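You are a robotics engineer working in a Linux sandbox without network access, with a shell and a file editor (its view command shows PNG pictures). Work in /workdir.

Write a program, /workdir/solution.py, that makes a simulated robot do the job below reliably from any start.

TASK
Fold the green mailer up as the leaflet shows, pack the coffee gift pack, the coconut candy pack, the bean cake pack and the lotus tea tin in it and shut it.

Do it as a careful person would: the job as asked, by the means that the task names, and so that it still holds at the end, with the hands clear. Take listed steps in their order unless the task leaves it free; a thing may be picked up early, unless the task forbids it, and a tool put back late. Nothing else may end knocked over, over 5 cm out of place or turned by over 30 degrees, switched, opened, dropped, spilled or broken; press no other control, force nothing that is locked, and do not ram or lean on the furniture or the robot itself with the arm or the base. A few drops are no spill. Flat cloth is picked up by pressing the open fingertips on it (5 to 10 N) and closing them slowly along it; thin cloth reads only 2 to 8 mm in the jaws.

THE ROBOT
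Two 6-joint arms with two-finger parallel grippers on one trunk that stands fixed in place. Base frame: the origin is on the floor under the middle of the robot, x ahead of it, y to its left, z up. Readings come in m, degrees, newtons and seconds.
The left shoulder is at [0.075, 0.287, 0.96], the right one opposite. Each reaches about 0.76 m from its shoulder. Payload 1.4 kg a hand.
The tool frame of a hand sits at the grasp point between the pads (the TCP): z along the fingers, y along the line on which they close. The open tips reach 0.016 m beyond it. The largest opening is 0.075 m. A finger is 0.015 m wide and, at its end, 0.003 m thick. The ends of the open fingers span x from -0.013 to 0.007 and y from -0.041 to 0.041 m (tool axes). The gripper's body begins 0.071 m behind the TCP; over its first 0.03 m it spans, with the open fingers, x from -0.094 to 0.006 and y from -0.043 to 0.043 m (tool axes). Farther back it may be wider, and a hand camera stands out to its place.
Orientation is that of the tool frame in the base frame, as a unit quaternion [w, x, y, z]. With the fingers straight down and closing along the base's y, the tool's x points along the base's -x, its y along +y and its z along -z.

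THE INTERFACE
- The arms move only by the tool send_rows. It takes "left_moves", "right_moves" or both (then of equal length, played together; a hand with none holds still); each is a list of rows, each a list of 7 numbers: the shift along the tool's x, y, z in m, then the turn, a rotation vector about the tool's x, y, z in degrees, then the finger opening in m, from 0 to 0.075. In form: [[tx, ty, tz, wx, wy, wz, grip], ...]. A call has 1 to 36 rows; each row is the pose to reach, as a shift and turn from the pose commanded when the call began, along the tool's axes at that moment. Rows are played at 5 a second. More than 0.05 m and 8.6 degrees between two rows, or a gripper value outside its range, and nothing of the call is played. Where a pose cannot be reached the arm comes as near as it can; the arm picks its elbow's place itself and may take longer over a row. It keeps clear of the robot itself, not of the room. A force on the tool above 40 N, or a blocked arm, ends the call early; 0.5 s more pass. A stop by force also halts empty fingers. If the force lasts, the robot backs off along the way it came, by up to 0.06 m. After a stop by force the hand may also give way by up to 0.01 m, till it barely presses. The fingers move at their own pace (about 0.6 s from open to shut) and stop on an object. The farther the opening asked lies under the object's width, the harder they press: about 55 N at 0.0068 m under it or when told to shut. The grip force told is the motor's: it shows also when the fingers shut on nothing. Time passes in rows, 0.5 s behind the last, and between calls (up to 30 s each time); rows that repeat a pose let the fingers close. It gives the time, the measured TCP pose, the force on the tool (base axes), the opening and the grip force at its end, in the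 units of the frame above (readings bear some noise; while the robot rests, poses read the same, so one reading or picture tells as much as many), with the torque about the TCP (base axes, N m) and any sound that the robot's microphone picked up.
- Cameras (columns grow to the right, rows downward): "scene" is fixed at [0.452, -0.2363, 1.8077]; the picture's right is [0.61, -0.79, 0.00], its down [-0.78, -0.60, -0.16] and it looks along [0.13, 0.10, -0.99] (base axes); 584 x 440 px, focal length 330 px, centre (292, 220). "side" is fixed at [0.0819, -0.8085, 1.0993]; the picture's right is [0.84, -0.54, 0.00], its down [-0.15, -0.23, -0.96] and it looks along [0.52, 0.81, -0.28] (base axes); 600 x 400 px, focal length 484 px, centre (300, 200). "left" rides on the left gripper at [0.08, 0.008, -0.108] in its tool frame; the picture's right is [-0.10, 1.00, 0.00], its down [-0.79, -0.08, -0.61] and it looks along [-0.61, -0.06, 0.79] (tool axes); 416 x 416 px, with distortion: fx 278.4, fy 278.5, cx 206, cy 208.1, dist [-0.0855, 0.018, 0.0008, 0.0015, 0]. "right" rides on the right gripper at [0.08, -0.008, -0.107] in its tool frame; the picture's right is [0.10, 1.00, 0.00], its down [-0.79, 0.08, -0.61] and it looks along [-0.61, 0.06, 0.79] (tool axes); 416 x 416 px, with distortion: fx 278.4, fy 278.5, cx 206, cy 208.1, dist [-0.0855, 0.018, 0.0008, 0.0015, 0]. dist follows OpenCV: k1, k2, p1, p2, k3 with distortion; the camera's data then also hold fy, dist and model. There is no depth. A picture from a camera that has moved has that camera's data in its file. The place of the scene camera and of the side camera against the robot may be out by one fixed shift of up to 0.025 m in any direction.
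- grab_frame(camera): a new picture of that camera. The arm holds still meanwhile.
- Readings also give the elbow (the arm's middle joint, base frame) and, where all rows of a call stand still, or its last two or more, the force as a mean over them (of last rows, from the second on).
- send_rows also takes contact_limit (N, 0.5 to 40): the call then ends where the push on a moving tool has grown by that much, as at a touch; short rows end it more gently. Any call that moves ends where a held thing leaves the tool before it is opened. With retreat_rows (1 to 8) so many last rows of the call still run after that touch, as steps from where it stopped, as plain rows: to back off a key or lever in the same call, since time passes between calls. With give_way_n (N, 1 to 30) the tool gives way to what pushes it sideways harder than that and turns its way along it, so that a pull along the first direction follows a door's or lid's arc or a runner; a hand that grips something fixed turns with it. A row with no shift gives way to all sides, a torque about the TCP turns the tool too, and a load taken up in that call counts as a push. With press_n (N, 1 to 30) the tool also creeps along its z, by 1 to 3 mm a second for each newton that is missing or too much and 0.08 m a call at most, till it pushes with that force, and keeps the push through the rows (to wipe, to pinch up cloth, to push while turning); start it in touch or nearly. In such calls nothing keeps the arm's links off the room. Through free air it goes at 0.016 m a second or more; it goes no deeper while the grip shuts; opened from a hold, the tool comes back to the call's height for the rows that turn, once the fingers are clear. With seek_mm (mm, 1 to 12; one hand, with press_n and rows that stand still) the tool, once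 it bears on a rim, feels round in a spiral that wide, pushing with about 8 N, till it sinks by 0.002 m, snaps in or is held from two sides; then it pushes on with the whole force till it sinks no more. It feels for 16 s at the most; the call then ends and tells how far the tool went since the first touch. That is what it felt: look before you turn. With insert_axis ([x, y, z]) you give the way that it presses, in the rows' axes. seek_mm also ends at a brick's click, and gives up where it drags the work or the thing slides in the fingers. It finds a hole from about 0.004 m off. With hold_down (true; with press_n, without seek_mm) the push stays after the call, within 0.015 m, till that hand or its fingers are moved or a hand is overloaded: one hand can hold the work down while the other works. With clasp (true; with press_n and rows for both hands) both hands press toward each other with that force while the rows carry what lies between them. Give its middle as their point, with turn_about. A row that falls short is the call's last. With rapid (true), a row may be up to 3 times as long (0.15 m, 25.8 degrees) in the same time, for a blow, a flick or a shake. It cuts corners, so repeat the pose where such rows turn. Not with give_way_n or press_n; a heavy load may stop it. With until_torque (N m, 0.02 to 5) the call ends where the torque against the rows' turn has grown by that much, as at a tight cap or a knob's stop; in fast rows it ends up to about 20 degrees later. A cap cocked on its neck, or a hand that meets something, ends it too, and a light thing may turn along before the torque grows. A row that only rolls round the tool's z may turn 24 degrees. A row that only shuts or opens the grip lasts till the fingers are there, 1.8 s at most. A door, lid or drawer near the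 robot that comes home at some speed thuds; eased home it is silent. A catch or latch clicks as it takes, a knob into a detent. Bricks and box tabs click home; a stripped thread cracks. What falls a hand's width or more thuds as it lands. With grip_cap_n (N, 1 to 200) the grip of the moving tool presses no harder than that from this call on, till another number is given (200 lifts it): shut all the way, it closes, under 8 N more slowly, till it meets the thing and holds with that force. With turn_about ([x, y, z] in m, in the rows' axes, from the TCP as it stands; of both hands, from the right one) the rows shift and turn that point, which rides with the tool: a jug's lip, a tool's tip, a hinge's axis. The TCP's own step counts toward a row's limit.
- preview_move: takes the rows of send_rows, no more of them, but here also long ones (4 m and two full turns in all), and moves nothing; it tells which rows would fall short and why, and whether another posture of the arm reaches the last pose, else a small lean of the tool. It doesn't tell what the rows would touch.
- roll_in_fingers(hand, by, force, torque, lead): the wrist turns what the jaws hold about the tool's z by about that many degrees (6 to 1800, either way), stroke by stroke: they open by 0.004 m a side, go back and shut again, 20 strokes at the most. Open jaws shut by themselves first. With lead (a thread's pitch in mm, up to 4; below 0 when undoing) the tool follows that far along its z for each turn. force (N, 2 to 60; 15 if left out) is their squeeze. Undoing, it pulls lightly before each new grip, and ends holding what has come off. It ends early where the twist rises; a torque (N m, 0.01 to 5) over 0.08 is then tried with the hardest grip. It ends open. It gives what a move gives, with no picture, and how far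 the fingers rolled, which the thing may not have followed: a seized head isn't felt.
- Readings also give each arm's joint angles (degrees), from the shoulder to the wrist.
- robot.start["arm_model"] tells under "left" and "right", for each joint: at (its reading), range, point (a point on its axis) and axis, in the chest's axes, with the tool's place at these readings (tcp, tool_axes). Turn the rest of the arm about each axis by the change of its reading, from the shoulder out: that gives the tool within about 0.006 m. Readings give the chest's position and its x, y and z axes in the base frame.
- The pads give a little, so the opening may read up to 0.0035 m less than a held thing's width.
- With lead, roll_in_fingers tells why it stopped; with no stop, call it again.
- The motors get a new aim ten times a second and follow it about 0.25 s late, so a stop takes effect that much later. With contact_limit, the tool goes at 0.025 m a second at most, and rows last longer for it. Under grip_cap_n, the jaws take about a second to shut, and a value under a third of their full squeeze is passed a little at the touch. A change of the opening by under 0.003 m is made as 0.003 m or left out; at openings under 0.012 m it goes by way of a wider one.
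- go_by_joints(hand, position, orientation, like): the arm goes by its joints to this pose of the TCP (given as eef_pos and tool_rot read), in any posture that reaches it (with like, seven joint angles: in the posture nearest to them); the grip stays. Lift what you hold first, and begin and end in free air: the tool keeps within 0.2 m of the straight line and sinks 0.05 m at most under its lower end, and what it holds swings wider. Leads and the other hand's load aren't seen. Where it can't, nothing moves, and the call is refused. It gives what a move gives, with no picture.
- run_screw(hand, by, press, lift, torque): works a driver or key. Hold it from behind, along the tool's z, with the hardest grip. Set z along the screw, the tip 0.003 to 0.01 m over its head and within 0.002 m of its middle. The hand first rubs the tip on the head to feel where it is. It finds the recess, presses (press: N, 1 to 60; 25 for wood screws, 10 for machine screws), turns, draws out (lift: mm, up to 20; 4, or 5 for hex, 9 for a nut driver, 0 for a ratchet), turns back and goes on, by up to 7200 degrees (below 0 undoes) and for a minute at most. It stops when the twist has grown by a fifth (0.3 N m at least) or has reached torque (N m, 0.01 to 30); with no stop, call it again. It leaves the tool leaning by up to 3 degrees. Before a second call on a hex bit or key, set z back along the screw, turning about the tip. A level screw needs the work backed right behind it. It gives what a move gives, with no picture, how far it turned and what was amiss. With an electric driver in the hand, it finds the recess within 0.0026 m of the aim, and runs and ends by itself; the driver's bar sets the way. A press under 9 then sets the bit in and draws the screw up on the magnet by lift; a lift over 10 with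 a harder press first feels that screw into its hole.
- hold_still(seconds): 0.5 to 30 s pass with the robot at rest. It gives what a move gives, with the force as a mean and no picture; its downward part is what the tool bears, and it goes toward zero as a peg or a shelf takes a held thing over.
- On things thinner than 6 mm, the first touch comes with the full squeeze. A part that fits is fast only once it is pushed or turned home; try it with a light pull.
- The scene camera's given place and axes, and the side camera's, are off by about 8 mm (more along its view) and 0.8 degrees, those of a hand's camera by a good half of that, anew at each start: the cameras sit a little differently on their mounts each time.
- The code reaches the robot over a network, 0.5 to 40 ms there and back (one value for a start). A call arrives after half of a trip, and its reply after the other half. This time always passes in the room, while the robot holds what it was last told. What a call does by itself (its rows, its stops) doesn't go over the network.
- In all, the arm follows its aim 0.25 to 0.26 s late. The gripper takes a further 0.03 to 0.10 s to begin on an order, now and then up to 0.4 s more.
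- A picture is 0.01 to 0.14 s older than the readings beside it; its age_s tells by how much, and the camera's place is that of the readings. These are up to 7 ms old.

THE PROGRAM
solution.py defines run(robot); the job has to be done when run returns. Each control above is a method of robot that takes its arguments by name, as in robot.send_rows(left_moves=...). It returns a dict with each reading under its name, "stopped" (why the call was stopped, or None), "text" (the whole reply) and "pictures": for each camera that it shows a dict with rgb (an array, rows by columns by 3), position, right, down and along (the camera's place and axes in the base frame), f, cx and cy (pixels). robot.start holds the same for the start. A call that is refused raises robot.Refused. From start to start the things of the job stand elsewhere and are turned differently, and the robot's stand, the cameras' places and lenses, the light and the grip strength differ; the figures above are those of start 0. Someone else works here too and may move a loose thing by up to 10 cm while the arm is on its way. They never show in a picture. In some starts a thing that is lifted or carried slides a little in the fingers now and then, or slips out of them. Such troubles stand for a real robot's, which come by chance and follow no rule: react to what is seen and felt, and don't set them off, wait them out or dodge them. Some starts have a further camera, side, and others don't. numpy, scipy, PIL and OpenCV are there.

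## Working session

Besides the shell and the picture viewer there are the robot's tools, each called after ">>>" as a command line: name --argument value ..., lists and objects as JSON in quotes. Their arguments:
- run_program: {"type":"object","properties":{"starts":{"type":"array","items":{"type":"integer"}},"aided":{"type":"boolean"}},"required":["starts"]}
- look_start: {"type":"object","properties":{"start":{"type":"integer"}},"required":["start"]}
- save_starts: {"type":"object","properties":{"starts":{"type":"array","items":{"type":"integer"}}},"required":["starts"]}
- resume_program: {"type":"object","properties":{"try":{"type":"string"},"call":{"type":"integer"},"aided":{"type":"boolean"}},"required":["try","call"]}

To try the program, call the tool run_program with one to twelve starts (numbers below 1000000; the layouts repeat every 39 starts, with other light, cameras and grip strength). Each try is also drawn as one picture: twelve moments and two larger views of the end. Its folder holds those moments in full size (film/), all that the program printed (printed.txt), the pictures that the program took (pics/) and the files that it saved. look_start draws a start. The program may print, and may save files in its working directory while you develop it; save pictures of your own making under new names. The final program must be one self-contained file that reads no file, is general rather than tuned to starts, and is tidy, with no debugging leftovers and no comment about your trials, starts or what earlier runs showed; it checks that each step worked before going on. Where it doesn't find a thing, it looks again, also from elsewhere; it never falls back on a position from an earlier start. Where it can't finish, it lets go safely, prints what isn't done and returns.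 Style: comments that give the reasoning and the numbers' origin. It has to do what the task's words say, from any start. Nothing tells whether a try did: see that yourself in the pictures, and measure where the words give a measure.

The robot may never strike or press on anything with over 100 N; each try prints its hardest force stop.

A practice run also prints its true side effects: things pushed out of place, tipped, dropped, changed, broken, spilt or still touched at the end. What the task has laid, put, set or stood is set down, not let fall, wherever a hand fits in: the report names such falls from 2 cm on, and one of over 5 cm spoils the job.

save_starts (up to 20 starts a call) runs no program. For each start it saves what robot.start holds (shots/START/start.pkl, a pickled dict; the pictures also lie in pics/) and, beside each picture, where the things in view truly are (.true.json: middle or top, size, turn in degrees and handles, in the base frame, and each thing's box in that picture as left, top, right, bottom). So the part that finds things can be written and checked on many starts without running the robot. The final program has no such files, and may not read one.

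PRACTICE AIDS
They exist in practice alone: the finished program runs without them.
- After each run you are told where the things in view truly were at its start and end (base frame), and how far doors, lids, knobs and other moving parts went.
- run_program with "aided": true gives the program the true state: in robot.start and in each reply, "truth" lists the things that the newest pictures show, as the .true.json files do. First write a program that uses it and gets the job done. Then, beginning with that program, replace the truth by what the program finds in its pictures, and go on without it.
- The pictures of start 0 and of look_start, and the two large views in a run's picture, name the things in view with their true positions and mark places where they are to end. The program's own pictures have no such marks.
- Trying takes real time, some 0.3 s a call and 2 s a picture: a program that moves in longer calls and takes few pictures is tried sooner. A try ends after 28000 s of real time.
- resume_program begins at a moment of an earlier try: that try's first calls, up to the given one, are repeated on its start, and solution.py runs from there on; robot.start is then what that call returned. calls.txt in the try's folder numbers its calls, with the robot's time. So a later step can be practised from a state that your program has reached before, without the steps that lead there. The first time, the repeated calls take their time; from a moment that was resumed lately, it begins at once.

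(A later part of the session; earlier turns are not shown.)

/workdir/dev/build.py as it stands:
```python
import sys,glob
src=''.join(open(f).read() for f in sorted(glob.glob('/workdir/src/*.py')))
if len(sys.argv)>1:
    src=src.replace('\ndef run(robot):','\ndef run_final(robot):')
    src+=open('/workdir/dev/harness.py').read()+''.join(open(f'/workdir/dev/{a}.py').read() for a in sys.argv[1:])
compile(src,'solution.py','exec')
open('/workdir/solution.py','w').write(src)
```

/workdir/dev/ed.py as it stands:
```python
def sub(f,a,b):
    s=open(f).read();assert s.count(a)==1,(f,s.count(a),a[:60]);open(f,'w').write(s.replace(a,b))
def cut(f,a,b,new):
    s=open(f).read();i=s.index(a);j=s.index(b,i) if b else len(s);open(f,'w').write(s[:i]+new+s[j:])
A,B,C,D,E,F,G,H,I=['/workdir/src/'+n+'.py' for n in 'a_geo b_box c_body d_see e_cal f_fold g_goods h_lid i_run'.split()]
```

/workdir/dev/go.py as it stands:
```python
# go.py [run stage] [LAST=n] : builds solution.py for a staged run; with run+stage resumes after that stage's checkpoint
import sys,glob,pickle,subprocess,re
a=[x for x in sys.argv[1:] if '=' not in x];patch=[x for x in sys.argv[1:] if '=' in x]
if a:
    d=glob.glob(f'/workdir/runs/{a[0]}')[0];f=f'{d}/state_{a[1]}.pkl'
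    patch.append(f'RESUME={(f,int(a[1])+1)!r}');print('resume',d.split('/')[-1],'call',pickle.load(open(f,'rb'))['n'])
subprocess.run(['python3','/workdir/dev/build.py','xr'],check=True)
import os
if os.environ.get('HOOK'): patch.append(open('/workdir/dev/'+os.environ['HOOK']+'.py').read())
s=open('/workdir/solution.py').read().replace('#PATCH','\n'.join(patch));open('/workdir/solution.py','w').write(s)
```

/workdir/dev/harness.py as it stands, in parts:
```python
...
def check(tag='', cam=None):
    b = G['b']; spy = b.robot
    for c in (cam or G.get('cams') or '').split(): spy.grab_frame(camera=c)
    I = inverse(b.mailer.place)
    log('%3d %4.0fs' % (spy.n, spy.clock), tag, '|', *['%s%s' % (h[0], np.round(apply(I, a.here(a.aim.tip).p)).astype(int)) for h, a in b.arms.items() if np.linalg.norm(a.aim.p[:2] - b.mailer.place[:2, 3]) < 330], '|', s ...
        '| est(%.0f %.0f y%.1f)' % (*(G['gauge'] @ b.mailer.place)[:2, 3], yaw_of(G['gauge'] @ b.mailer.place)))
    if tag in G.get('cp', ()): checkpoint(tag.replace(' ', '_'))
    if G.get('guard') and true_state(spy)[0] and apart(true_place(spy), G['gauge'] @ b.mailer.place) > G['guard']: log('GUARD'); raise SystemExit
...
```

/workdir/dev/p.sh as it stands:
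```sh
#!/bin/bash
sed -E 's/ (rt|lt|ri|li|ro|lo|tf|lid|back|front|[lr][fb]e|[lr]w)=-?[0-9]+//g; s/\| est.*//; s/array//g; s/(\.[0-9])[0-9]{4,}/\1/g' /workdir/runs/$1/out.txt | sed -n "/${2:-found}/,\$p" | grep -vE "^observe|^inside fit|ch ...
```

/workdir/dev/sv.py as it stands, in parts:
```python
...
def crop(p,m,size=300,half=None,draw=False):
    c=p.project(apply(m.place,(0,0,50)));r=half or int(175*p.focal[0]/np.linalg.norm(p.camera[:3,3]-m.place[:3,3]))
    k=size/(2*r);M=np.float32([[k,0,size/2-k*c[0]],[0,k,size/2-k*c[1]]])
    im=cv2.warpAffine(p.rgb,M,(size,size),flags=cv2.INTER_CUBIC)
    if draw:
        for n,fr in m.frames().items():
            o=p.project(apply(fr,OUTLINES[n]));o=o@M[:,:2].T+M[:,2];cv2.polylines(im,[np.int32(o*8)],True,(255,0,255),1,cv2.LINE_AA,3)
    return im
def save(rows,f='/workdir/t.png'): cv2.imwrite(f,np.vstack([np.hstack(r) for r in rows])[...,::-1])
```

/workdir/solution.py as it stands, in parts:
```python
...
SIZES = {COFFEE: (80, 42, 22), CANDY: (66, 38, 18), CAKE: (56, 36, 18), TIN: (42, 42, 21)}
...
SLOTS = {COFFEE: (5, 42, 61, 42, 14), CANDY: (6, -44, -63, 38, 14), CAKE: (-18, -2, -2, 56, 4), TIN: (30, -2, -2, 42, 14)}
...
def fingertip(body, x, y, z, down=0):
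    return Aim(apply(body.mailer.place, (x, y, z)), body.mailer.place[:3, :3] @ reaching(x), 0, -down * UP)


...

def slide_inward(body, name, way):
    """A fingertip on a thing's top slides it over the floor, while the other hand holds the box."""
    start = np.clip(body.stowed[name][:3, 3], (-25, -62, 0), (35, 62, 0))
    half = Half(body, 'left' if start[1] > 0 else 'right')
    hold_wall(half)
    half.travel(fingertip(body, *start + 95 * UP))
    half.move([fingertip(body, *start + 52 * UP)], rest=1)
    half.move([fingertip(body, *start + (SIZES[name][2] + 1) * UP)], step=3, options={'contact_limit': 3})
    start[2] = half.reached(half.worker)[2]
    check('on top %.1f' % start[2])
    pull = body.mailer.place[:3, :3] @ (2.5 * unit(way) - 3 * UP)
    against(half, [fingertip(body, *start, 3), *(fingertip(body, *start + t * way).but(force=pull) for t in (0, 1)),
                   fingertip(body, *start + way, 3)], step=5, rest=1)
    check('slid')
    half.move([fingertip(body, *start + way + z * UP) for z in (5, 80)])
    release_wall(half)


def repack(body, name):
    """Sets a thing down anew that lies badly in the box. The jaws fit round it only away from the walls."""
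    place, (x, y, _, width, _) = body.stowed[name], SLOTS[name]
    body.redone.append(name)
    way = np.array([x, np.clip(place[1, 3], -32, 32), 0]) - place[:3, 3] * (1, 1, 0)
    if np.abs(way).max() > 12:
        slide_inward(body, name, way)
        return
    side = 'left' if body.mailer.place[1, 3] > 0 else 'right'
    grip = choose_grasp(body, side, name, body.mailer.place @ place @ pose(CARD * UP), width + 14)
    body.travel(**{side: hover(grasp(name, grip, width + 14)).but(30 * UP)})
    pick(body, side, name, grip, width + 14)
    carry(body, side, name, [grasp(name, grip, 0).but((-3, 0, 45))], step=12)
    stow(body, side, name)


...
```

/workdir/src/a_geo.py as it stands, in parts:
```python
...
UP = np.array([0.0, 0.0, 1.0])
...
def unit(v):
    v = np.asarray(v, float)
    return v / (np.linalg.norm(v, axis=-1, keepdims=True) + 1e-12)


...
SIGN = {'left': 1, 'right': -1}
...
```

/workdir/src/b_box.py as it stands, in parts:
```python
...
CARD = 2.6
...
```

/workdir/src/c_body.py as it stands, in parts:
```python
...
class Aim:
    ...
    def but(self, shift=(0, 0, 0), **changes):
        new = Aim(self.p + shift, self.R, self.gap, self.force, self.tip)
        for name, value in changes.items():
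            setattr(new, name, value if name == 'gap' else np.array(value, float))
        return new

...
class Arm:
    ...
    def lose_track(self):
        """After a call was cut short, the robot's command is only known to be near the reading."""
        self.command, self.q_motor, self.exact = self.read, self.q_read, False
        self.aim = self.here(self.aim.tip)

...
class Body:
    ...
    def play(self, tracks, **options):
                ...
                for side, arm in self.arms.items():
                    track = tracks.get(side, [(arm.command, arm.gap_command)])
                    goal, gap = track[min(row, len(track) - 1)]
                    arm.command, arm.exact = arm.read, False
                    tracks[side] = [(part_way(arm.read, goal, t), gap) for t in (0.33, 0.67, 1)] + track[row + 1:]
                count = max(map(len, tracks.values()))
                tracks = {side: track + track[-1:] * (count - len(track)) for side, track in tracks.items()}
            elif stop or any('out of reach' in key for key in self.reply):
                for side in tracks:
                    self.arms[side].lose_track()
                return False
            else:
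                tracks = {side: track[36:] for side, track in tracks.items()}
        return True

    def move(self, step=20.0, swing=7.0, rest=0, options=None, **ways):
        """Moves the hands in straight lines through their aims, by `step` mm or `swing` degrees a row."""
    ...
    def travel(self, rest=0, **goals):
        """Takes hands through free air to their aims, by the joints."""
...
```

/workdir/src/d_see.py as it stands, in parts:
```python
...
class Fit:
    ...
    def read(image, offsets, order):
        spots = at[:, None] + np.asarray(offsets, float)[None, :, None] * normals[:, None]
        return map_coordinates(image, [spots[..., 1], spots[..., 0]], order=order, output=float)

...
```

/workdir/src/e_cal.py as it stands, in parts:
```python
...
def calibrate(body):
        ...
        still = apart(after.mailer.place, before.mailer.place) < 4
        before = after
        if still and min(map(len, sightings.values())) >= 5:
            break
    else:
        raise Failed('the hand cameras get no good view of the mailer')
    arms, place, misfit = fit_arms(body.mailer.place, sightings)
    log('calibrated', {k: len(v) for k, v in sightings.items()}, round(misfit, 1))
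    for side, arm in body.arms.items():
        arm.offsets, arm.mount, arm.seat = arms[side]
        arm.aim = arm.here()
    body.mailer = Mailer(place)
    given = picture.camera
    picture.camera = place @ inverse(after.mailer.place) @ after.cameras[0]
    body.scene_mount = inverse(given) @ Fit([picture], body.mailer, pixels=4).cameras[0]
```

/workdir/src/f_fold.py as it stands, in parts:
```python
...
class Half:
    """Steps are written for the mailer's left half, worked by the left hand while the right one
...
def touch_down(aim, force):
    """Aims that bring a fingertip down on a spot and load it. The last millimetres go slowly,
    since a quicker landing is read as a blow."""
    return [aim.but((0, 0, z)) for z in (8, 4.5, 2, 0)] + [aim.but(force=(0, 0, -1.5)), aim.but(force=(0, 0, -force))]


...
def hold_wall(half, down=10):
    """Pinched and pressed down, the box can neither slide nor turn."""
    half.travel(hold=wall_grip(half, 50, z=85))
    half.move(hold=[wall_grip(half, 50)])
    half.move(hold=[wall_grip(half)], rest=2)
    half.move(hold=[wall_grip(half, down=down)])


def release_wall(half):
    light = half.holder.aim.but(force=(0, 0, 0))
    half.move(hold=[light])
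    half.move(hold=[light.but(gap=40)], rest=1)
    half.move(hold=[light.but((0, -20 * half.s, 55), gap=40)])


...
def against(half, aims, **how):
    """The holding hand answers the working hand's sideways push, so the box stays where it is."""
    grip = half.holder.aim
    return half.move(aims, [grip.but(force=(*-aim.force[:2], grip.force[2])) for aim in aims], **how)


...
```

>>> resume_program --try "084_start36" --call 255 --aided true

```text
start 36: the program ran to its end; ended at 1174 s after 449 calls; force stops 0; side effects: gift coffee was dropped, not set down; coffee gift pack was let fall 7 cm into its place; picture: runs/086_start36/film.png
truly, at the start (base frame, m): green mailer middle [0.478, -0.119, 0.721], turned -112.0 degrees; coffee gift pack middle [0.41, 0.221, 0.731], turned -78.0 degrees; green mailer inside top [0.482, -0.12, 0.723], turned -112.0 degrees; coconut candy pack middle [0.41, -0.427, 0.729], turned -94.0 degrees; bean cake pack middle [0.559, 0.215, 0.729], turned -79.0 degrees; lotus tea tin middle [0.535, -0.43, 0.73], turned -38.0 degrees; green mailer right inner wall middle [0.404, -0.3, 0.721], turned to 0.0 degrees (shut 90.0, open 0.0); green mailer right wall top middle [0.416, -0.271, 0.721], turned to 0.0 degrees (shut 90.0, open 0.0); green mailer right outer wall middle [0.428, -0.241, 0.721], turned to -0.0 degrees (shut 90.0, open 0.0); green mailer right back ear middle [0.509, -0.266, 0.721], turned to 0.0 degrees (shut 90.0, open 0.0); green mailer right front ear middle [0.353, -0.202, 0.721], turned to -0.0 degrees (shut 90.0, open 0.0); green mailer right lid wing middle [0.593, -0.288, 0.721], turned to 0.0 degrees (shut 90.0, open 0.0); green mailer left front ear middle [0.448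, 0.029, 0.721], turned to -0.0 degrees (shut 90.0, open 0.0); green mailer back wall middle [0.558, -0.151, 0.721], turned to -0.0 degrees (shut 90.0, open 0.0); green mailer front wall middle [0.4, -0.086, 0.721], turned to 0.0 degrees (shut 90.0, open 0.0); green mailer lid middle [0.635, -0.183, 0.721], turned to -0.0 degrees (shut 90.0, open 0.0)
truly, at the end (base frame, m): green mailer middle [0.45, -0.082, 0.721], turned -88.0 degrees; coffee gift pack middle [0.441, -0.017, 0.734], turned -2.0 degrees; green mailer inside top [0.454, -0.082, 0.723], turned -88.0 degrees; coconut candy pack middle [0.457, -0.446, 0.729], turned -115.0 degrees; bean cake pack middle [0.559, 0.215, 0.729], turned -79.0 degrees; lotus tea tin middle [0.509, -0.364, 0.73], turned -24.0 degrees; green mailer tuck flap middle [0.509, -0.079, 0.915], turned to -0.9 degrees (shut 90.0, open 0.0); green mailer left lid wing middle [0.503, 0.034, 0.835], turned to -1.6 degrees (shut 90.0, open 0.0); green mailer lid middle [0.507, -0.079, 0.834], turned to -0.5 degrees (shut 90.0, open 0.0); green mailer left wall top middle [0.446, 0.018, 0.78], turned to 81.2 degrees (shut 90.0, open 0.0); green mailer left inner wall middle [0.446, 0.015, 0.752], turned to 98.0 degrees (shut 90.0, open 0.0); green mailer left outer wall middle [0.446, 0.022, 0.751], turned to 89.6 degrees (shut 90.0, open 0.0); green mailer front wall middle [0.393, -0.084, 0.75], turned to 89.2 degrees (shut 90.0, open 0.0); green mailer back wall middle [0.506, -0.079, 0.751], turned to 89.7 degrees (shut 90.0, open 0.0); green mailer right lid wing middle [0.512, -0.193, 0.835], turned to 0.1 degrees (shut 90.0, open 0.0); green mailer right wall top middle [0.454, -0.182, 0.78], turned to 81.0 degrees (shut 90.0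, open 0.0)
truly, parts that move: green mailer right inner wall turns from 90 (shut) to 0 (open) degrees: 0 at the start, 0 to 98.4 on the way, 98.2 at the end; green mailer right wall top turns from 90 (shut) to 0 (open) degrees: 0 at the start, 0 to 81 on the way, 81 at the end; green mailer right outer wall turns from 90 (shut) to 0 (open) degrees: -0 at the start, -0 to 89.6 on the way, 89.6 at the end; green mailer right back ear turns from 90 (shut) to 0 (open) degrees: 0 at the start, 0 to 89.5 on the way, 89.5 at the end; green mailer right front ear turns from 90 (shut) to 0 (open) degrees: -0 at the start, -0 to 89.5 on the way, 89.5 at the end; green mailer right lid wing turns from 90 (shut) to 0 (open) degrees: 0 at the start, 0 to 0.1 on the way, 0.1 at the end; green mailer left front ear turns from 90 (shut) to 0 (open) degrees: -0 at the start, -0 to -0 on the way, -0 at the end; green mailer back wall turns from 90 (shut) to 0 (open) degrees: -0 at the start, -0 to 89.8 on the way, 89.7 at the end
Setback: dropped.
Setback: the jaws missed the coconut candy pack.
Setback: the jaws missed the coconut candy pack.
Setback: the jaws missed the coconut candy pack.
Setback: the jaws missed the coconut candy pack.
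Setback: the jaws missed the coconut candy pack.
Setback: the jaws missed the coconut candy pack.
Setback: the jaws missed the coconut candy pack.
Setback: the jaws missed the coconut candy pack.
Setback: the jaws missed the coconut candy pack.
Setback: the jaws missed the coconut candy pack.
Setback: the jaws missed the coconut candy pack.
Setback: the jaws missed the coconut candy pack.
Setback: the jaws missed the coconut candy pack.
Setback: the jaws missed the coconut candy pack.
Setback: the jaws missed the coconut candy pack.
```

```bash
cd /workdir && dev/p.sh 086_start36 found 64
```

```text
found coffee gift pack [422. 216.] -80.0
seen coffee gift pack [424. 214.] -76 [ 2. -2.] 4
263  420s grip 41.8 | | box(390 -112 0 y3 t0) 
269  432s DROPPED | l[-7 67 78] | coff(-4 69 14 y-2 t0) box(390 -112 0 y3 t0) 
SETBACK dropped
  inside coffee gift pack 0.85 (([-5.8, 68.2]), 2.0)
279  447s packed | l[-20  79 191] | coff(-4 69 14 y-2 t0) box(390 -112 0 y3 t0) 
288  471s on top 29.7 | l[-6 64 30] r[-58 -53  39] | coff(-5 68 14 y-1 t0) box(388 -111 1 y3 t0) 
290  474s slid | l[-6 35 14] r[-60 -53  39] | coff(-4 59 14 y-1 t0) box(386 -111 1 y3 t0) 
  inside coffee gift pack 0.86 (([-4.1, 60.2]), 0.0)
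300  491s packed | l[-18  82 190] | coff(-3 60 14 y-2 t0) box(406 -98 0 y3 t0) 
309  514s on top 29.9 | l[-5 60 30] r[-40 -31  71] | coff(-4 60 14 y-1 t0) box(419 -97 1 y3 t0) 
311  517s slid | l[-7 43 13] r[-44 -30  70] | coff(-4 63 14 y-3 t0) box(415 -95 0 y4 t0) 
   !! 313 stopped stopped in row 2 (right hand): the held thing left the tool; the commanded pose is now the measured one
  inside coffee gift pack 0.85 (([-8.5, 63. ]), -2.0)
323  535s packed | l[-19  80 192] | coff(-7 63 14 y-6 t0) box(439 -95 0 y6 t0) 
332  558s on top 30.5 | l[-8 63 30] r[-56 -51  41] | coff(-9 62 15 y-6 t1) box(437 -94 1 y6 t1) 
334  561s slid | l[-7 39 16] r[-58 -49  42] | coff(-6 60 14 y-6 t0) box(435 -93 1 y6 t0) 
  inside coffee gift pack 0.87 (([-4.9, 58.7]), -2.0)
344  578s packed | l[-22  80 192] | coff(-5 60 14 y-6 t0) box(456 -80 0 y6 t0) 
353  600s on top 29.7 | l[-5 59 30] r[-52 -52  46] | coff(-6 59 14 y-5 t0) box(451 -82 0 y3 t0) 
355  602s slid | l[-7 41 14] r[-49 -53  48] | coff(-7 65 14 y-4 t0) box(450 -82 0 y2 t0) 
  inside coffee gift pack 0.85 (([-6.4, 64.2]), -2.0)
365  618s packed | l[-20  81 192] | coff(-7 65 14 y-4 t0) box(450 -82 0 y2 t0) 
found coconut candy pack [ 412. -434.] -96.0
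seen coconut candy pack [ 416. -428.] -96 [4. 6.] 0
373  635s grip 0.0 | | coff(-7 65 14 y-4 t0) box(450 -82 0 y2 t0) 
SETBACK the jaws missed the coconut candy pack
  inside coffee gift pack 0.85 (([-6.2, 64.2]), -2.0)
383  647s packed | l[-20  77 190] | coff(-7 65 14 y-4 t0) box(450 -82 0 y2 t0) 
found coconut candy pack [ 448. -428.] 77.0
seen coconut candy pack [ 446. -436.] 77 [-2. -8.] 0
396  670s grip 0.0 | | coff(-7 65 14 y-4 t0) box(450 -82 0 y2 t0) 
SETBACK the jaws missed the coconut candy pack
  inside coffee gift pack 0.87 (([-6.3, 64.2]), -2.0)
406  684s packed | l[-22  81 190] | coff(-7 65 14 y-4 t0) box(450 -82 0 y2 t0) 
found coconut candy pack [ 458. -452.] 66.0
seen coconut candy pack [ 464. -434.] 68 [ 6. 18.] 2
seen coconut candy pack [ 468. -426.] 66 [4. 8.] -2
416  702s grip 0.0 | | coff(-7 65 14 y-4 t0) box(450 -82 0 y2 t0) 
SETBACK the jaws missed the coconut candy pack
  inside coffee gift pack 0.86 (([-4.2, 64.1]), -2.0)
426  717s packed | l[-22  77 193] | coff(-7 65 14 y-4 t0) box(450 -82 0 y2 t0) 
found coconut candy pack [ 458. -452.] 66.0
seen coconut candy pack [ 464. -434.] 68 [ 6. 18.] 2
seen coconut candy pack [ 468. -424.] 68 [ 4. 10.] 0
436  735s grip 0.0 | | coff(-7 65 14 y-4 t0) box(450 -82 0 y2 t0) 
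SETBACK the jaws missed the coconut candy pack
  inside coffee gift pack 0.84 (([-4.3, 64.1]), -2.0)
446  750s packed | l[-22  79 190] | coff(-7 65 14 y-4 t0) box(450 -82 0 y2 t0) 
found coconut candy pack [ 464. -438.] 64.0
seen coconut candy pack [ 468. -426.] 66 [ 4. 12.] 2
459  775s grip 0.0 | | coff(-7 65 14 y-4 t0) box(450 -82 0 y2 t0) 
SETBACK the jaws missed the coconut candy pack
  inside coffee gift pack 0.86 (([-6.3, 64.2]), -2.0)
469  790s packed | l[-22  79 192] | coff(-7 65 14 y-4 t0) box(450 -82 0 y2 t0) 
found coconut candy pack [ 456. -454.] 66.0
seen coconut candy pack [ 464. -434.] 71 [ 8. 20.] 5
seen coconut candy pack [ 462. -440.] 68 [-2. -6.] -3
483  813s grip 0.0 | | coff(-7 65 14 y-4 t0) box(450 -82 0 y2 t0) 
SETBACK the jaws missed the coconut candy pack
  inside coffee gift pack 0.86 (([-6.4, 64.2]), -2.0)
493  828s packed | l[-20  80 191] | coff(-7 65 14 y-4 t0) box(450 -82 0 y2 t0) 
found coconut candy pack [ 458. -452.] 66.0
```

```bash
cd /workdir && sed -n '/^279 /,/^383 /p' runs/086_start36/out.txt | grep -E "^[0-9]+ |!!|~|\^" | sed -E 's/ (rt|lt|ri|li|ro|lo|tf|lid|back|[lr][fb]e|[lr]w)=-?[0-9]+//g' | cut -c1-210 | head -24; grep -n "def check" -A22 dev/harness.py | cut -c1-220; ls runs/086_start36/pics | head -60 | tr '\n' ' '
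```

```text
279  447s packed | l[-20  79 191] | front=89 coff(-4 69 14 y-2 t0) box(390 -112 0 y3 t0) | est(391 -111 y1.9)
   !! 287 stopped stopped in row 10 (left hand): the force on the tool changed by as much as was asked; the commanded pose now lies on the row's line, as far along as the tool got
288  471s on top 29.7 | l[-6 64 30] r[-58 -53  39] | front=89 coff(-5 68 14 y-1 t0) box(388 -111 1 y3 t0) | est(391 -111 y1.9)
290  474s slid | l[-6 35 14] r[-60 -53  39] | front=90 coff(-4 59 14 y-1 t0) box(386 -111 1 y3 t0) | est(391 -111 y1.9)
300  491s packed | l[-18  82 190] | front=90 coff(-3 60 14 y-2 t0) box(406 -98 0 y3 t0) | est(406 -99 y1.8)
   !! 308 stopped stopped in row 10 (left hand): the force on the tool changed by as much as was asked; the commanded pose now lies on the row's line, as far along as the tool got
309  514s on top 29.9 | l[-5 60 30] r[-40 -31  71] | front=90 coff(-4 60 14 y-1 t0) box(419 -97 1 y3 t0) | est(406 -99 y1.8)
311  517s slid | l[-7 43 13] r[-44 -30  70] | front=90 coff(-4 63 14 y-3 t0) box(415 -95 0 y4 t0) | est(406 -99 y1.8)
   !! 313 stopped stopped in row 2 (right hand): the held thing left the tool; the commanded pose is now the measured one
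323  535s packed | l[-19  80 192] | front=90 coff(-7 63 14 y-6 t0) box(439 -95 0 y6 t0) | est(439 -97 y5.1)
   !! 331 stopped stopped in row 9 (left hand): the force on the tool changed by as much as was asked; the commanded pose now lies on the row's line, as far along as the tool got
332  558s on top 30.5 | l[-8 63 30] r[-56 -51  41] | front=89 coff(-9 62 15 y-6 t1) box(437 -94 1 y6 t1) | est(439 -97 y5.1)
334  561s slid | l[-7 39 16] r[-58 -49  42] | front=89 coff(-6 60 14 y-6 t0) box(435 -93 1 y6 t0) | est(439 -97 y5.1)
344  578s packed | l[-22  80 192] | front=89 coff(-5 60 14 y-6 t0) box(456 -80 0 y6 t0) | est(456 -81 y5.0)
   !! 352 stopped stopped in row 10 (left hand): the force on the tool changed by as much as was asked; the commanded pose now lies on the row's line, as far along as the tool got
353  600s on top 29.7 | l[-5 59 30] r[-52 -52  46] | front=89 coff(-6 59 14 y-5 t0) box(451 -82 0 y3 t0) | est(456 -81 y5.0)
355  602s slid | l[-7 41 14] r[-49 -53  48] | front=89 coff(-7 65 14 y-4 t0) box(450 -82 0 y2 t0) | est(456 -81 y5.0)
365  618s packed | l[-20  81 192] | front=89 coff(-7 65 14 y-4 t0) box(450 -82 0 y2 t0) | est(449 -83 y1.4)
373  635s grip 0.0 | | front=89 coff(-7 65 14 y-4 t0) box(450 -82 0 y2 t0) | est(449 -83 y1.4)
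383  647s packed | l[-20  77 190] | front=89 coff(-7 65 14 y-4 t0) box(450 -82 0 y2 t0) | est(451 -82 y1.6)
60:def check(tag='', cam=None):
61-    b = G['b']; spy = b.robot
62-    for c in (cam or G.get('cams') or '').split(): spy.grab_frame(camera=c)
63-    I = inverse(b.mailer.place)
64-    log('%3d %4.0fs' % (spy.n, spy.clock), tag, '|', *['%s%s' % (h[0], np.round(apply(I, a.here(a.aim.tip).p)).astype(int)) for h, a in b.arms.items() if np.linalg.norm(a.aim.p[:2] - b.mailer.place[:2, 3]) < 330], '|'
65-        '| est(%.0f %.0f y%.1f)' % (*(G['gauge'] @ b.mailer.place)[:2, 3], yaw_of(G['gauge'] @ b.mailer.place)))
66-    if tag in G.get('cp', ()): checkpoint(tag.replace(' ', '_'))
67-    if G.get('guard') and true_state(spy)[0] and apart(true_place(spy), G['gauge'] @ b.mailer.place) > G['guard']: log('GUARD'); raise SystemExit
68-def dump_state(b):
69-    return dict(arms={h: {k: (v.__dict__ if k == 'aim' else v) for k, v in a.__dict__.items()} for h, a in b.arms.items()}, place=b.mailer.place, folds=b.mailer.folds,
70-                rest={k: v for k, v in b.__dict__.items() if k not in ('robot', 'arms', 'mailer', 'reply', 'trail')}, gauge=G.get('gauge'), n=b.robot.n, extra=G.get('extra'))
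71-def load_state(b, S, cal_only=False):
72-    for h, a in b.arms.items():
73-        for k, v in S['arms'][h].items():
74-            if k == 'aim': v = Aim(**v)
75-            if not cal_only or k in ('seat', 'offsets', 'mount'): setattr(a, k, v)
76-        if cal_only: a.aim = a.here()
77-    b.mailer = Mailer(S['place'], S['folds']); b.__dict__.update({k: v for k, v in S['rest'].items() if not cal_only or k in ('scene_mount', 'casts')}); G['gauge'] = S['gauge']; G['extra'] = S.get('extra')
78-    if not cal_only: b.robot.n = S['n']
79:def checkpoint(name):
80-    b = G['b']; pickle.dump(dump_state(b), open(f'state_{name}.pkl', 'wb')); log('checkpoint', name, 'call', b.robot.n)
81-def begin(spy, resume=None):
82-    b = G['b'] = Body(spy)
83-    if resume:
84-        load_state(b, pickle.load(open(resume, 'rb'))); return b
85-    key = '/workdir/dev/cal/%.4f_%.4f_%.4f.pkl' % (*spy.start['left_eef_pos'][:2], spy.start['pictures']['scene']['rgb'].mean())
86-    G['goods'] = [t for t in spy.truth if 'mailer' not in t['name']]
87-    if os.path.exists(key):
88-        load_state(b, pickle.load(open(key, 'rb')), True); park(b)
89-    else:
90-        B = true_place(spy); calibrate(b); G['gauge'] = pose((B - b.mailer.place)[:3, 3]); pickle.dump(dump_state(b), open(key, 'wb'))
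91-        log('gauge', G['gauge'][:2, 3], '%.1f' % (yaw_of(B) - yaw_of(b.mailer.place)))
92-    return b
93-def true_folds(b, names=None):
94-    b.look('scene'); f = true_state(b.robot)[1]
95-    b.mailer.folds.update({k: v for k, v in f.items() if k in b.mailer.folds})
96-def true_mid(spy):
97-    L=pickle.load(open('/workdir/dev/layouts.pkl','rb'));c=[t for t in spy.start['truth'] if t['name']=='green mailer'][0]['centre']
98-    l=min(L.values(),key=lambda l:np.hypot(l['green mailer'][0]-c[0]*1e3,l['green mailer'][1]-c[1]*1e3))
99-    return (l['coffee gift pack'][1]-40+l['coconut candy pack'][1]+33)/2
100-def keep(b, pictures):
101-    box, f = true_state(b.robot); G.setdefault('folds', {}).update(G.get('seen', {}))
297_scene.json 297_scene.png 299_scene.json 299_scene.png 301_left.json 301_left.png 305_scene.json 305_scene.png 308_scene.json 308_scene.png 311_scene.json 311_scene.png 318_scene.json 318_scene.png 320_left.json 320_left.png 321_scene.json 321_scene.png 331_scene.json 331_scene.png 333_scene.json 333_scene.png 340_scene.json 340_scene.png 342_left.json 342_left.png 343_scene.json 343_scene.png 352_scene.json 352_scene.png 354_scene.json 354_scene.png 363_scene.json 363_scene.png 365_left.json 365_left.png 366_scene.json 366_scene.png 375_scene.json 375_scene.png 377_scene.json 377_scene.png 384_scene.json 384_scene.png 386_left.json 386_left.png 387_scene.json 387_scene.png 396_scene.json 396_scene.png 398_scene.json 398_scene.png 405_scene.json 405_scene.png 407_left.json 407_left.png 408_scene.json 408_scene.png 410_scene.json 410_scene.png 
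```

```bash
cd /workdir && python3 - <<'E'
from PIL import Image
P='runs/086_start36/pics/'
ims=[Image.open(P+n).convert('RGB') for n in ('321_scene.png','331_scene.png','333_scene.png','340_scene.png','352_scene.png','354_scene.png')]
W=Image.new('RGB',(1200,760))
for i,im in enumerate(ims): W.paste(im.crop((150,110,350,300)).resize((400,380),Image.LANCZOS),(i%3*400,i//3*380))
W.save('t.png')
E
sed -n '345,356p;408,420p' runs/086_start36/calls.txt | cut -c1-200
```

```text
345 582.4 s send_rows
346 587.7 s send_rows
347 588.8 s send_rows
348 590.3 s send_rows
349 591.2 s send_rows
350 596.0 s send_rows
351 597.3 s send_rows
352 600.0 s send_rows
353 600.0 s grab_frame
354 602.5 s send_rows
355 602.5 s grab_frame
356 604.1 s send_rows
408 688.7 s grab_frame
409 693.6 s send_rows
410 693.6 s grab_frame
411 694.6 s send_rows
412 694.6 s grab_frame
413 696.8 s send_rows
414 697.7 s send_rows
415 702.0 s send_rows
416 702.0 s grab_frame
417 703.3 s send_rows
418 705.0 s send_rows
419 706.1 s send_rows
420 706.8 s send_rows
```

View /workdir/t.png

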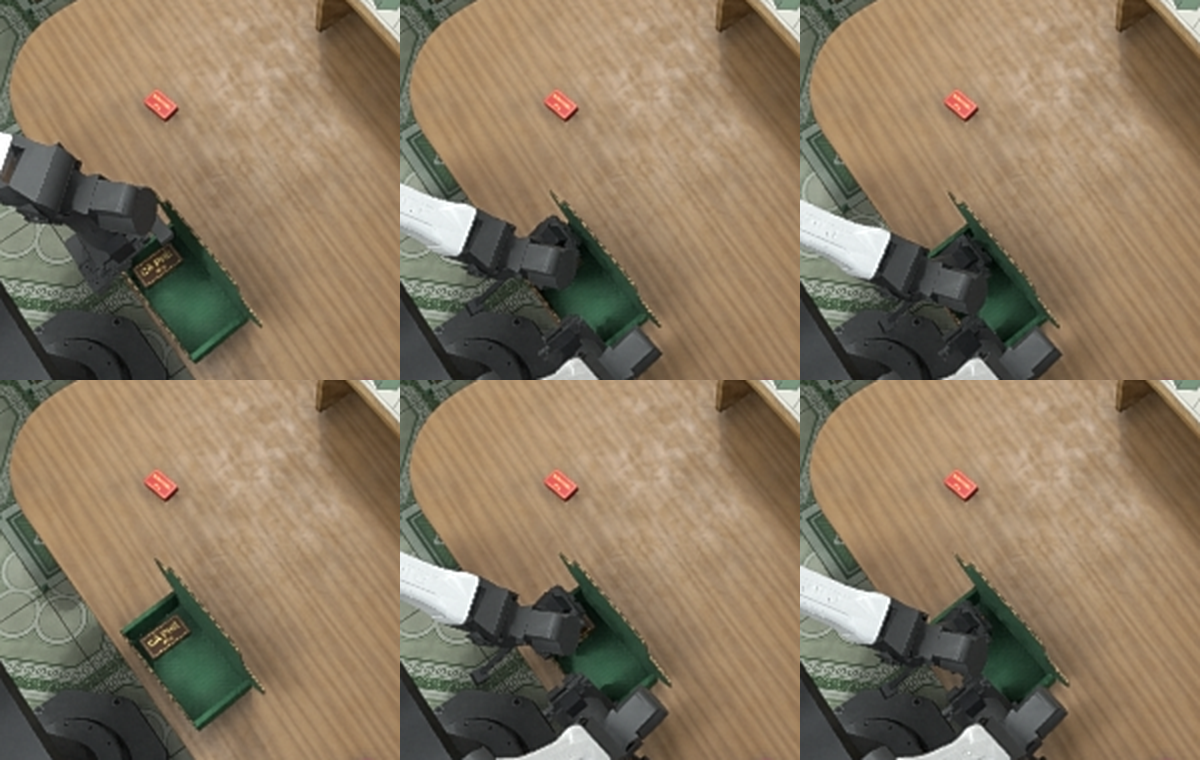

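```bash
cd /workdir && python3 - <<'E'
exec(open('/workdir/dev/ed.py').read())
sub(C,"""                for side in tracks:
                    self.arms[side].lose_track()
                return False""","""                for side in SIGN if stop else tracks:   # a stop also takes the push off a hand that holds still
                    self.arms[side].lose_track()
                return False""")
sub(F,"""    for side, arm in body.arms.items():
        with contextlib.suppress(Failed):       # at the end of its reach a hand can still go by its joints
""","""    for side, arm in body.arms.items():
        arm.exact = False
        with contextlib.suppress(Failed):       # at the end of its reach a hand can still go by its joints
""")
cut(G,"def slide_inward(body","def repack(body",'''def slide_inward(body, name, way):
    """A fingertip on a thing's top slides it over the floor, while the other hand holds the box.
    The thing follows only in part, so the finger starts at its far edge."""
    start = np.clip(body.stowed[name][:3, 3] - 12 * unit(way), (-25, -70, 0), (35, 70, 0)) * (1, 1, 0)
    start[2], way = CARD + SIZES[name][2] + 2, unit(way) * min(30, 1.5 * np.linalg.norm(way))
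    half, down = Half(body, 'left' if start[1] > 0 else 'right'), min(6, SLOTS[name][4])
    hold_wall(half)
    half.travel(fingertip(body, *start + 70 * UP))
    half.move(touch_down(fingertip(body, *start), down), step=10)
    check('on top')
    pull = down * body.mailer.place[:3, :3] @ (0.8 * unit(way) - UP)
    against(half, [*(fingertip(body, *start + t * way).but(force=pull) for t in (0, 1)), fingertip(body, *start + way, down)],
            step=3, rest=1)
    check('slid')
    half.move([fingertip(body, *start + way + z * UP) for z in (0, 8, 80)])
    release_wall(half)


''')
E
grep -n "lose_track\|options=" src/*.py | grep -v grip_cap | cut -c1-170; HOOK=drop python3 dev/go.py 084_start36 3 LAST=4
```

```text
src/c_body.py:70:        self.lose_track()
src/c_body.py:78:    def lose_track(self):
src/c_body.py:204:                    self.arms[side].lose_track()
src/c_body.py:210:    def move(self, step=20.0, swing=7.0, rest=0, options=None, **ways):
src/f_fold.py:105:                    body.move(step=10, options={'contact_limit': 8}, **{side: [here.but((TABLE + 10 - here.p[2]) * UP)]})
src/f_fold.py:507:        half.move([jaws(82, 30, -20, 34)], swing=4, rest=1, options=full)
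src/f_fold.py:508:        half.move([jaws(84, 30, -20)], rest=3, options=firm)
src/f_fold.py:512:            half.move([jaws(93, 31, 2, 13)], rest=1, options=full)
src/f_fold.py:513:            half.move([jaws(94, 31, 2)], rest=3, options=firm)
src/f_fold.py:518:    half.move([jaws(80, 31, 0, 40)], rest=1, options=full)
resume 084_start36 call 255
```

>>> resume_program --try "084_start36" --call 255 --aided true

```text
start 36: the program ran to its end; ended at 1243 s after 417 calls; force stops 2, the hardest at 48 N; side effects: gift coffee was dropped, not set down; gift candy was dropped, not set down; gift tea was dropped, not set down; coffee gift pack was let fall 7 cm into its place; coconut candy pack was let fall 7 cm into its place; bean cake pack was let fall 4 cm into its place; picture: runs/087_start36/film.png
truly, at the start (base frame, m): green mailer middle [0.478, -0.119, 0.721], turned -112.0 degrees; coffee gift pack middle [0.41, 0.221, 0.731], turned -78.0 degrees; green mailer inside top [0.482, -0.12, 0.723], turned -112.0 degrees; coconut candy pack middle [0.41, -0.427, 0.729], turned -94.0 degrees; bean cake pack middle [0.559, 0.215, 0.729], turned -79.0 degrees; lotus tea tin middle [0.535, -0.43, 0.73], turned -38.0 degrees; green mailer right inner wall middle [0.404, -0.3, 0.721], turned to 0.0 degrees (shut 90.0, open 0.0); green mailer right wall top middle [0.416, -0.271, 0.721], turned to 0.0 degrees (shut 90.0, open 0.0); green mailer right outer wall middle [0.428, -0.241, 0.721], turned to -0.0 degrees (shut 90.0, open 0.0); green mailer right back ear middle [0.509, -0.266, 0.721], turned to 0.0 degrees (shut 90.0, open 0.0); green mailer right front ear middle [0.353, -0.202, 0.721], turned to -0.0 degrees (shut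 90.0, open 0.0); green mailer right lid wing middle [0.593, -0.288, 0.721], turned to 0.0 degrees (shut 90.0, open 0.0); green mailer left front ear middle [0.448, 0.029, 0.721], turned to -0.0 degrees (shut 90.0, open 0.0); green mailer back wall middle [0.558, -0.151, 0.721], turned to -0.0 degrees (shut 90.0, open 0.0); green mailer front wall middle [0.4, -0.086, 0.721], turned to 0.0 degrees (shut 90.0, open 0.0); green mailer lid middle [0.635, -0.183, 0.721], turned to -0.0 degrees (shut 90.0, open 0.0)
truly, at the end (base frame, m): green mailer middle [0.418, -0.099, 0.721], turned -85.0 degrees; coffee gift pack middle [0.421, -0.026, 0.734], turned 4.0 degrees; green mailer inside top [0.422, -0.098, 0.723], turned -85.0 degrees; coconut candy pack middle [0.411, -0.173, 0.732], turned 7.0 degrees; bean cake pack middle [0.399, -0.074, 0.751], turned -166.0 degrees; lotus tea tin middle [0.452, -0.098, 0.733], turned -27.0 degrees; green mailer tuck flap middle [0.479, -0.094, 0.915], turned to -0.9 degrees (shut 90.0, open 0.0); green mailer left lid wing middle [0.468, 0.019, 0.835], turned to -1.4 degrees (shut 90.0, open 0.0); green mailer left wall top middle [0.41, 0.001, 0.78], turned to 81.4 degrees (shut 90.0, open 0.0); green mailer lid middle [0.476, -0.094, 0.834], turned to -0.8 degrees (shut 90.0, open 0.0); green mailer left inner wall middle [0.411, -0.003, 0.752], turned to 97.8 degrees (shut 90.0, open 0.0); green mailer left outer wall middle [0.41, 0.004, 0.751], turned to 89.6 degrees (shut 90.0, open 0.0); green mailer front wall middle [0.362, -0.103, 0.75], turned to 89.9 degrees (shut 90.0, open 0.0); green mailer back wall middle [0.475, -0.094, 0.751], turned to 89.4 degrees (shut 90.0, open 0.0); green mailer right lid wing middle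 [0.485, -0.207, 0.835], turned to 0.1 degrees (shut 90.0, open 0.0); green mailer right wall top middle [0.426, -0.199, 0.78], turned to 81.4 degrees (shut 90.0, open 0.0)
truly, parts that move: green mailer right inner wall turns from 90 (shut) to 0 (open) degrees: 0 at the start, 0 to 98.4 on the way, 97.8 at the end; green mailer right wall top turns from 90 (shut) to 0 (open) degrees: 0 at the start, 0 to 81.4 on the way, 81.4 at the end; green mailer right outer wall turns from 90 (shut) to 0 (open) degrees: -0 at the start, -0 to 89.6 on the way, 89.6 at the end; green mailer right back ear turns from 90 (shut) to 0 (open) degrees: 0 at the start, 0 to 89.5 on the way, 89.5 at the end; green mailer right front ear turns from 90 (shut) to 0 (open) degrees: -0 at the start, -0 to 89.5 on the way, 89.5 at the end; green mailer right lid wing turns from 90 (shut) to 0 (open) degrees: 0 at the start, 0 to 0.1 on the way, 0.1 at the end; green mailer left front ear turns from 90 (shut) to 0 (open) degrees: -0 at the start, -0 to -0 on the way, -0 at the end; green mailer back wall turns from 90 (shut) to 0 (open) degrees: -0 at the start, -0 to 89.8 on the way, 89.4 at the end
Setback: dropped.
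Setback: dropped.
Setback: the bean cake pack is not where it was seen.
Setback: dropped.
Setback: the jaws missed the bean cake pack.
Setback: the jaws missed the bean cake pack.
Setback: the jaws missed the bean cake pack.
Setback: the jaws missed the bean cake pack.
Setback: dropped.
Setback: the lotus tea tin met something on its way.
```

```bash
cd /workdir && dev/p.sh 087_start36 found 200 170 | grep -vE "inside|^seen|^found" | head -50
```

```text
263  420s grip 41.8 | | box(390 -112 0 y3 t0) 
269  432s DROPPED | l[-7 66 79] | coff(-4 68 14 y0 t0) box(390 -112 0 y3 t0) 
SETBACK dropped
281  450s packed | l[-20  81 191] | coff(-4 68 14 y0 t0) box(390 -112 0 y3 t0) 
289  474s on top | l[-8 70 30] r[-59 -54  38] | coff(-5 69 14 y1 t0) box(388 -112 0 y3 t0) 
291  477s slid | l[-13  41   8] r[-59 -54  38] | coff(-2 66 14 y-9 t0) box(388 -112 0 y3 t0) 
300  494s packed | l[-15  79 191] | coff(-0 68 14 y-9 t0) box(389 -112 0 y3 t0) 
308  517s on top | l[-3 70 30] r[-58 -53  39] | coff(-0 67 14 y-9 t0) box(386 -111 0 y3 t0) 
310  521s slid | l[-12  40   7] r[-58 -53  39] | coff(-2 64 14 y-8 t0) box(386 -111 0 y3 t0) 
319  538s packed | l[-19  79 189] | coff(1 67 14 y-7 t0) box(387 -113 0 y3 t0) 
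327  561s on top | l[-1 70 30] r[-58 -53  38] | coff(-1 66 14 y-6 t0) box(384 -112 0 y3 t0) 
329  565s slid | l[-11  38   7] r[-58 -53  38] | coff(-1 63 14 y-6 t0) box(384 -112 0 y3 t0) 
338  582s packed | l[-16  78 191] | coff(2 66 14 y-5 t0) box(384 -112 0 y3 t0) 
346  606s on top | l[ 5 71 30] r[-57 -54  39] | coff(3 66 14 y-5 t0) box(381 -112 0 y3 t0) 
348  609s slid | l[ 4 21 31] r[-57 -53  39] | coff(3 26 14 y-5 t0) box(381 -112 0 y3 t0) 
357  626s packed | l[-18  78 190] | coff(2 28 14 y-5 t0) box(381 -113 0 y3 t0) 
365  642s grip 37.7 | r[  10 -317   -3] | coff(2 28 14 y-5 t0) box(381 -113 0 y3 t0) 
371  655s DROPPED | r[ -7 -71  74] | coff(2 28 14 y-5 t0) coco(-12 -71 12 y1 t0) box(381 -113 0 y3 t0) 
SETBACK dropped
383  670s packed | l[-20  80 189] | coff(2 28 14 y-5 t0) coco(-12 -71 12 y1 t0) box(381 -113 0 y3 t0) 
391  693s on top | l[-56  55  38] r[-17 -69  24] | coff(3 28 14 y-5 t0) coco(-11 -72 12 y1 t0) box(380 -113 0 y3 t0) 
393  697s slid | l[-56  55  38] r[-25 -49   9] | coff(2 28 14 y-5 t0) coco(-10 -74 12 y3 t0) box(380 -113 1 y3 t0) 
402  714s packed | l[-17  78 193] | coff(3 28 14 y-5 t0) coco(-10 -74 12 y3 t0) box(380 -113 0 y3 t0) 
410  738s on top | l[-56  55  40] r[-15 -70  24] | coff(2 28 14 y-5 t0) coco(-11 -73 12 y3 t0) box(379 -113 0 y4 t0) 
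412  741s slid | l[-56  55  40] r[-25 -49   9] | coff(2 28 14 y-5 t0) coco(-11 -72 12 y4 t0) box(379 -113 1 y4 t0) 
421  759s packed | l[-19  78 188] | coff(3 29 14 y-6 t0) coco(-11 -72 12 y4 t0) box(379 -113 0 y4 t0) 
429  782s on top | l[-57  55  39] r[-13 -69  24] | coff(3 29 14 y-5 t0) coco(-10 -72 12 y4 t0) box(378 -113 0 y4 t0) 
431  786s slid | l[-57  54  39] r[-25 -48   9] | coff(3 29 14 y-5 t0) coco(-10 -72 12 y4 t0) box(378 -113 1 y4 t0) 
440  804s packed | l[-17  78 191] | coff(3 29 14 y-5 t0) coco(-10 -72 12 y4 t0) box(378 -113 0 y4 t0) 
448  827s on top | l[-56  53  40] r[-15 -69  24] | coff(3 29 14 y-5 t0) coco(-9 -73 12 y5 t0) box(376 -113 0 y4 t0) 
450  831s slid | l[-57  51  40] r[-25 -48   7] | coff(3 28 14 y-5 t0) coco(-10 -71 12 y4 t0) box(376 -114 1 y4 t0) 
459  849s packed | l[-16  80 191] | coff(3 28 14 y-5 t0) coco(-10 -70 12 y4 t0) box(377 -114 0 y4 t0) 
SETBACK the bean cake pack is not where it was seen
472  869s packed | l[-19  77 191] | coff(3 28 14 y-5 t0) coco(-10 -70 12 y4 t0) box(377 -114 0 y4 t0) 
480  884s grip 56.0 | | coff(3 28 14 y-5 t0) coco(-10 -70 12 y4 t0) box(377 -114 0 y4 t0) 
485  894s DROPPED | l[-32  12  77] | coff(3 28 14 y-5 t0) coco(-10 -70 12 y4 t0) bean(-35 0 28 y85 t42) box(377 -114 0 y4 t0) 
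SETBACK dropped
497  912s packed | l[-20  78 191] | coff(3 28 14 y-5 t0) coco(-10 -70 12 y4 t0) bean(-35 0 28 y85 t42) box(377 -114 0 y4 t0) 
   !! 500 stopped stopped in row 11 (right hand): the force on the tool passed its limit at 46 N (the readings are from after the stop); the commanded pose is now the mea
   !! 501 stopped stopped in row 3 (right hand): the force on the tool passed its limit at 48 N (the readings are from after the stop); the commanded pose is now the meas
503  928s grip 45.2 | r[-16  16  18] | coff(3 28 14 y-6 t0) coco(-11 -70 12 y3 t0) bean(-32 3 34 y-86 t82) box(380 -114 0 y4 t0) 
SETBACK the jaws missed the bean cake pack
515  946s packed | l[-23  78 190] | coff(11 41 14 y-17 t0) coco(-10 -71 12 y3 t0) bean(-21 18 31 y32 t90) box(380 -113 0 y4 t0) 
521  966s grip 29.3 | r[-12  27  19] | coff(10 42 14 y-16 t0) coco(-11 -72 12 y4 t0) bean(-22 19 31 y75 t90) box(386 -114 0 y3 t0) 
SETBACK the jaws missed the bean cake pack
533  983s packed | l[-18  82 191] | coff(10 51 14 y-23 t0) coco(-11 -72 12 y4 t0) bean(-23 26 31 y-19 t90) box(387 -113 0 y3 t0) 
539 1001s grip 24.5 | r[-14  39  19] | coff(11 52 14 y-19 t0) coco(-12 -72 12 y4 t0) bean(-22 31 31 y-81 t90) box(395 -111 0 y2 t0) 
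SETBACK the jaws missed the bean cake pack
551 1018s packed | l[-20  80 189] | coff(9 65 14 y-14 t0) coco(-12 -72 12 y4 t0) bean(-22 36 31 y88 t90) box(395 -111 0 y2 t0) 
557 1036s grip 19.2 | r[-7 49 19] | coff(9 70 14 y-4 t1) coco(-12 -72 12 y3 t0) bean(-20 41 32 y-70 t91) box(406 -107 0 y1 t0) 
```

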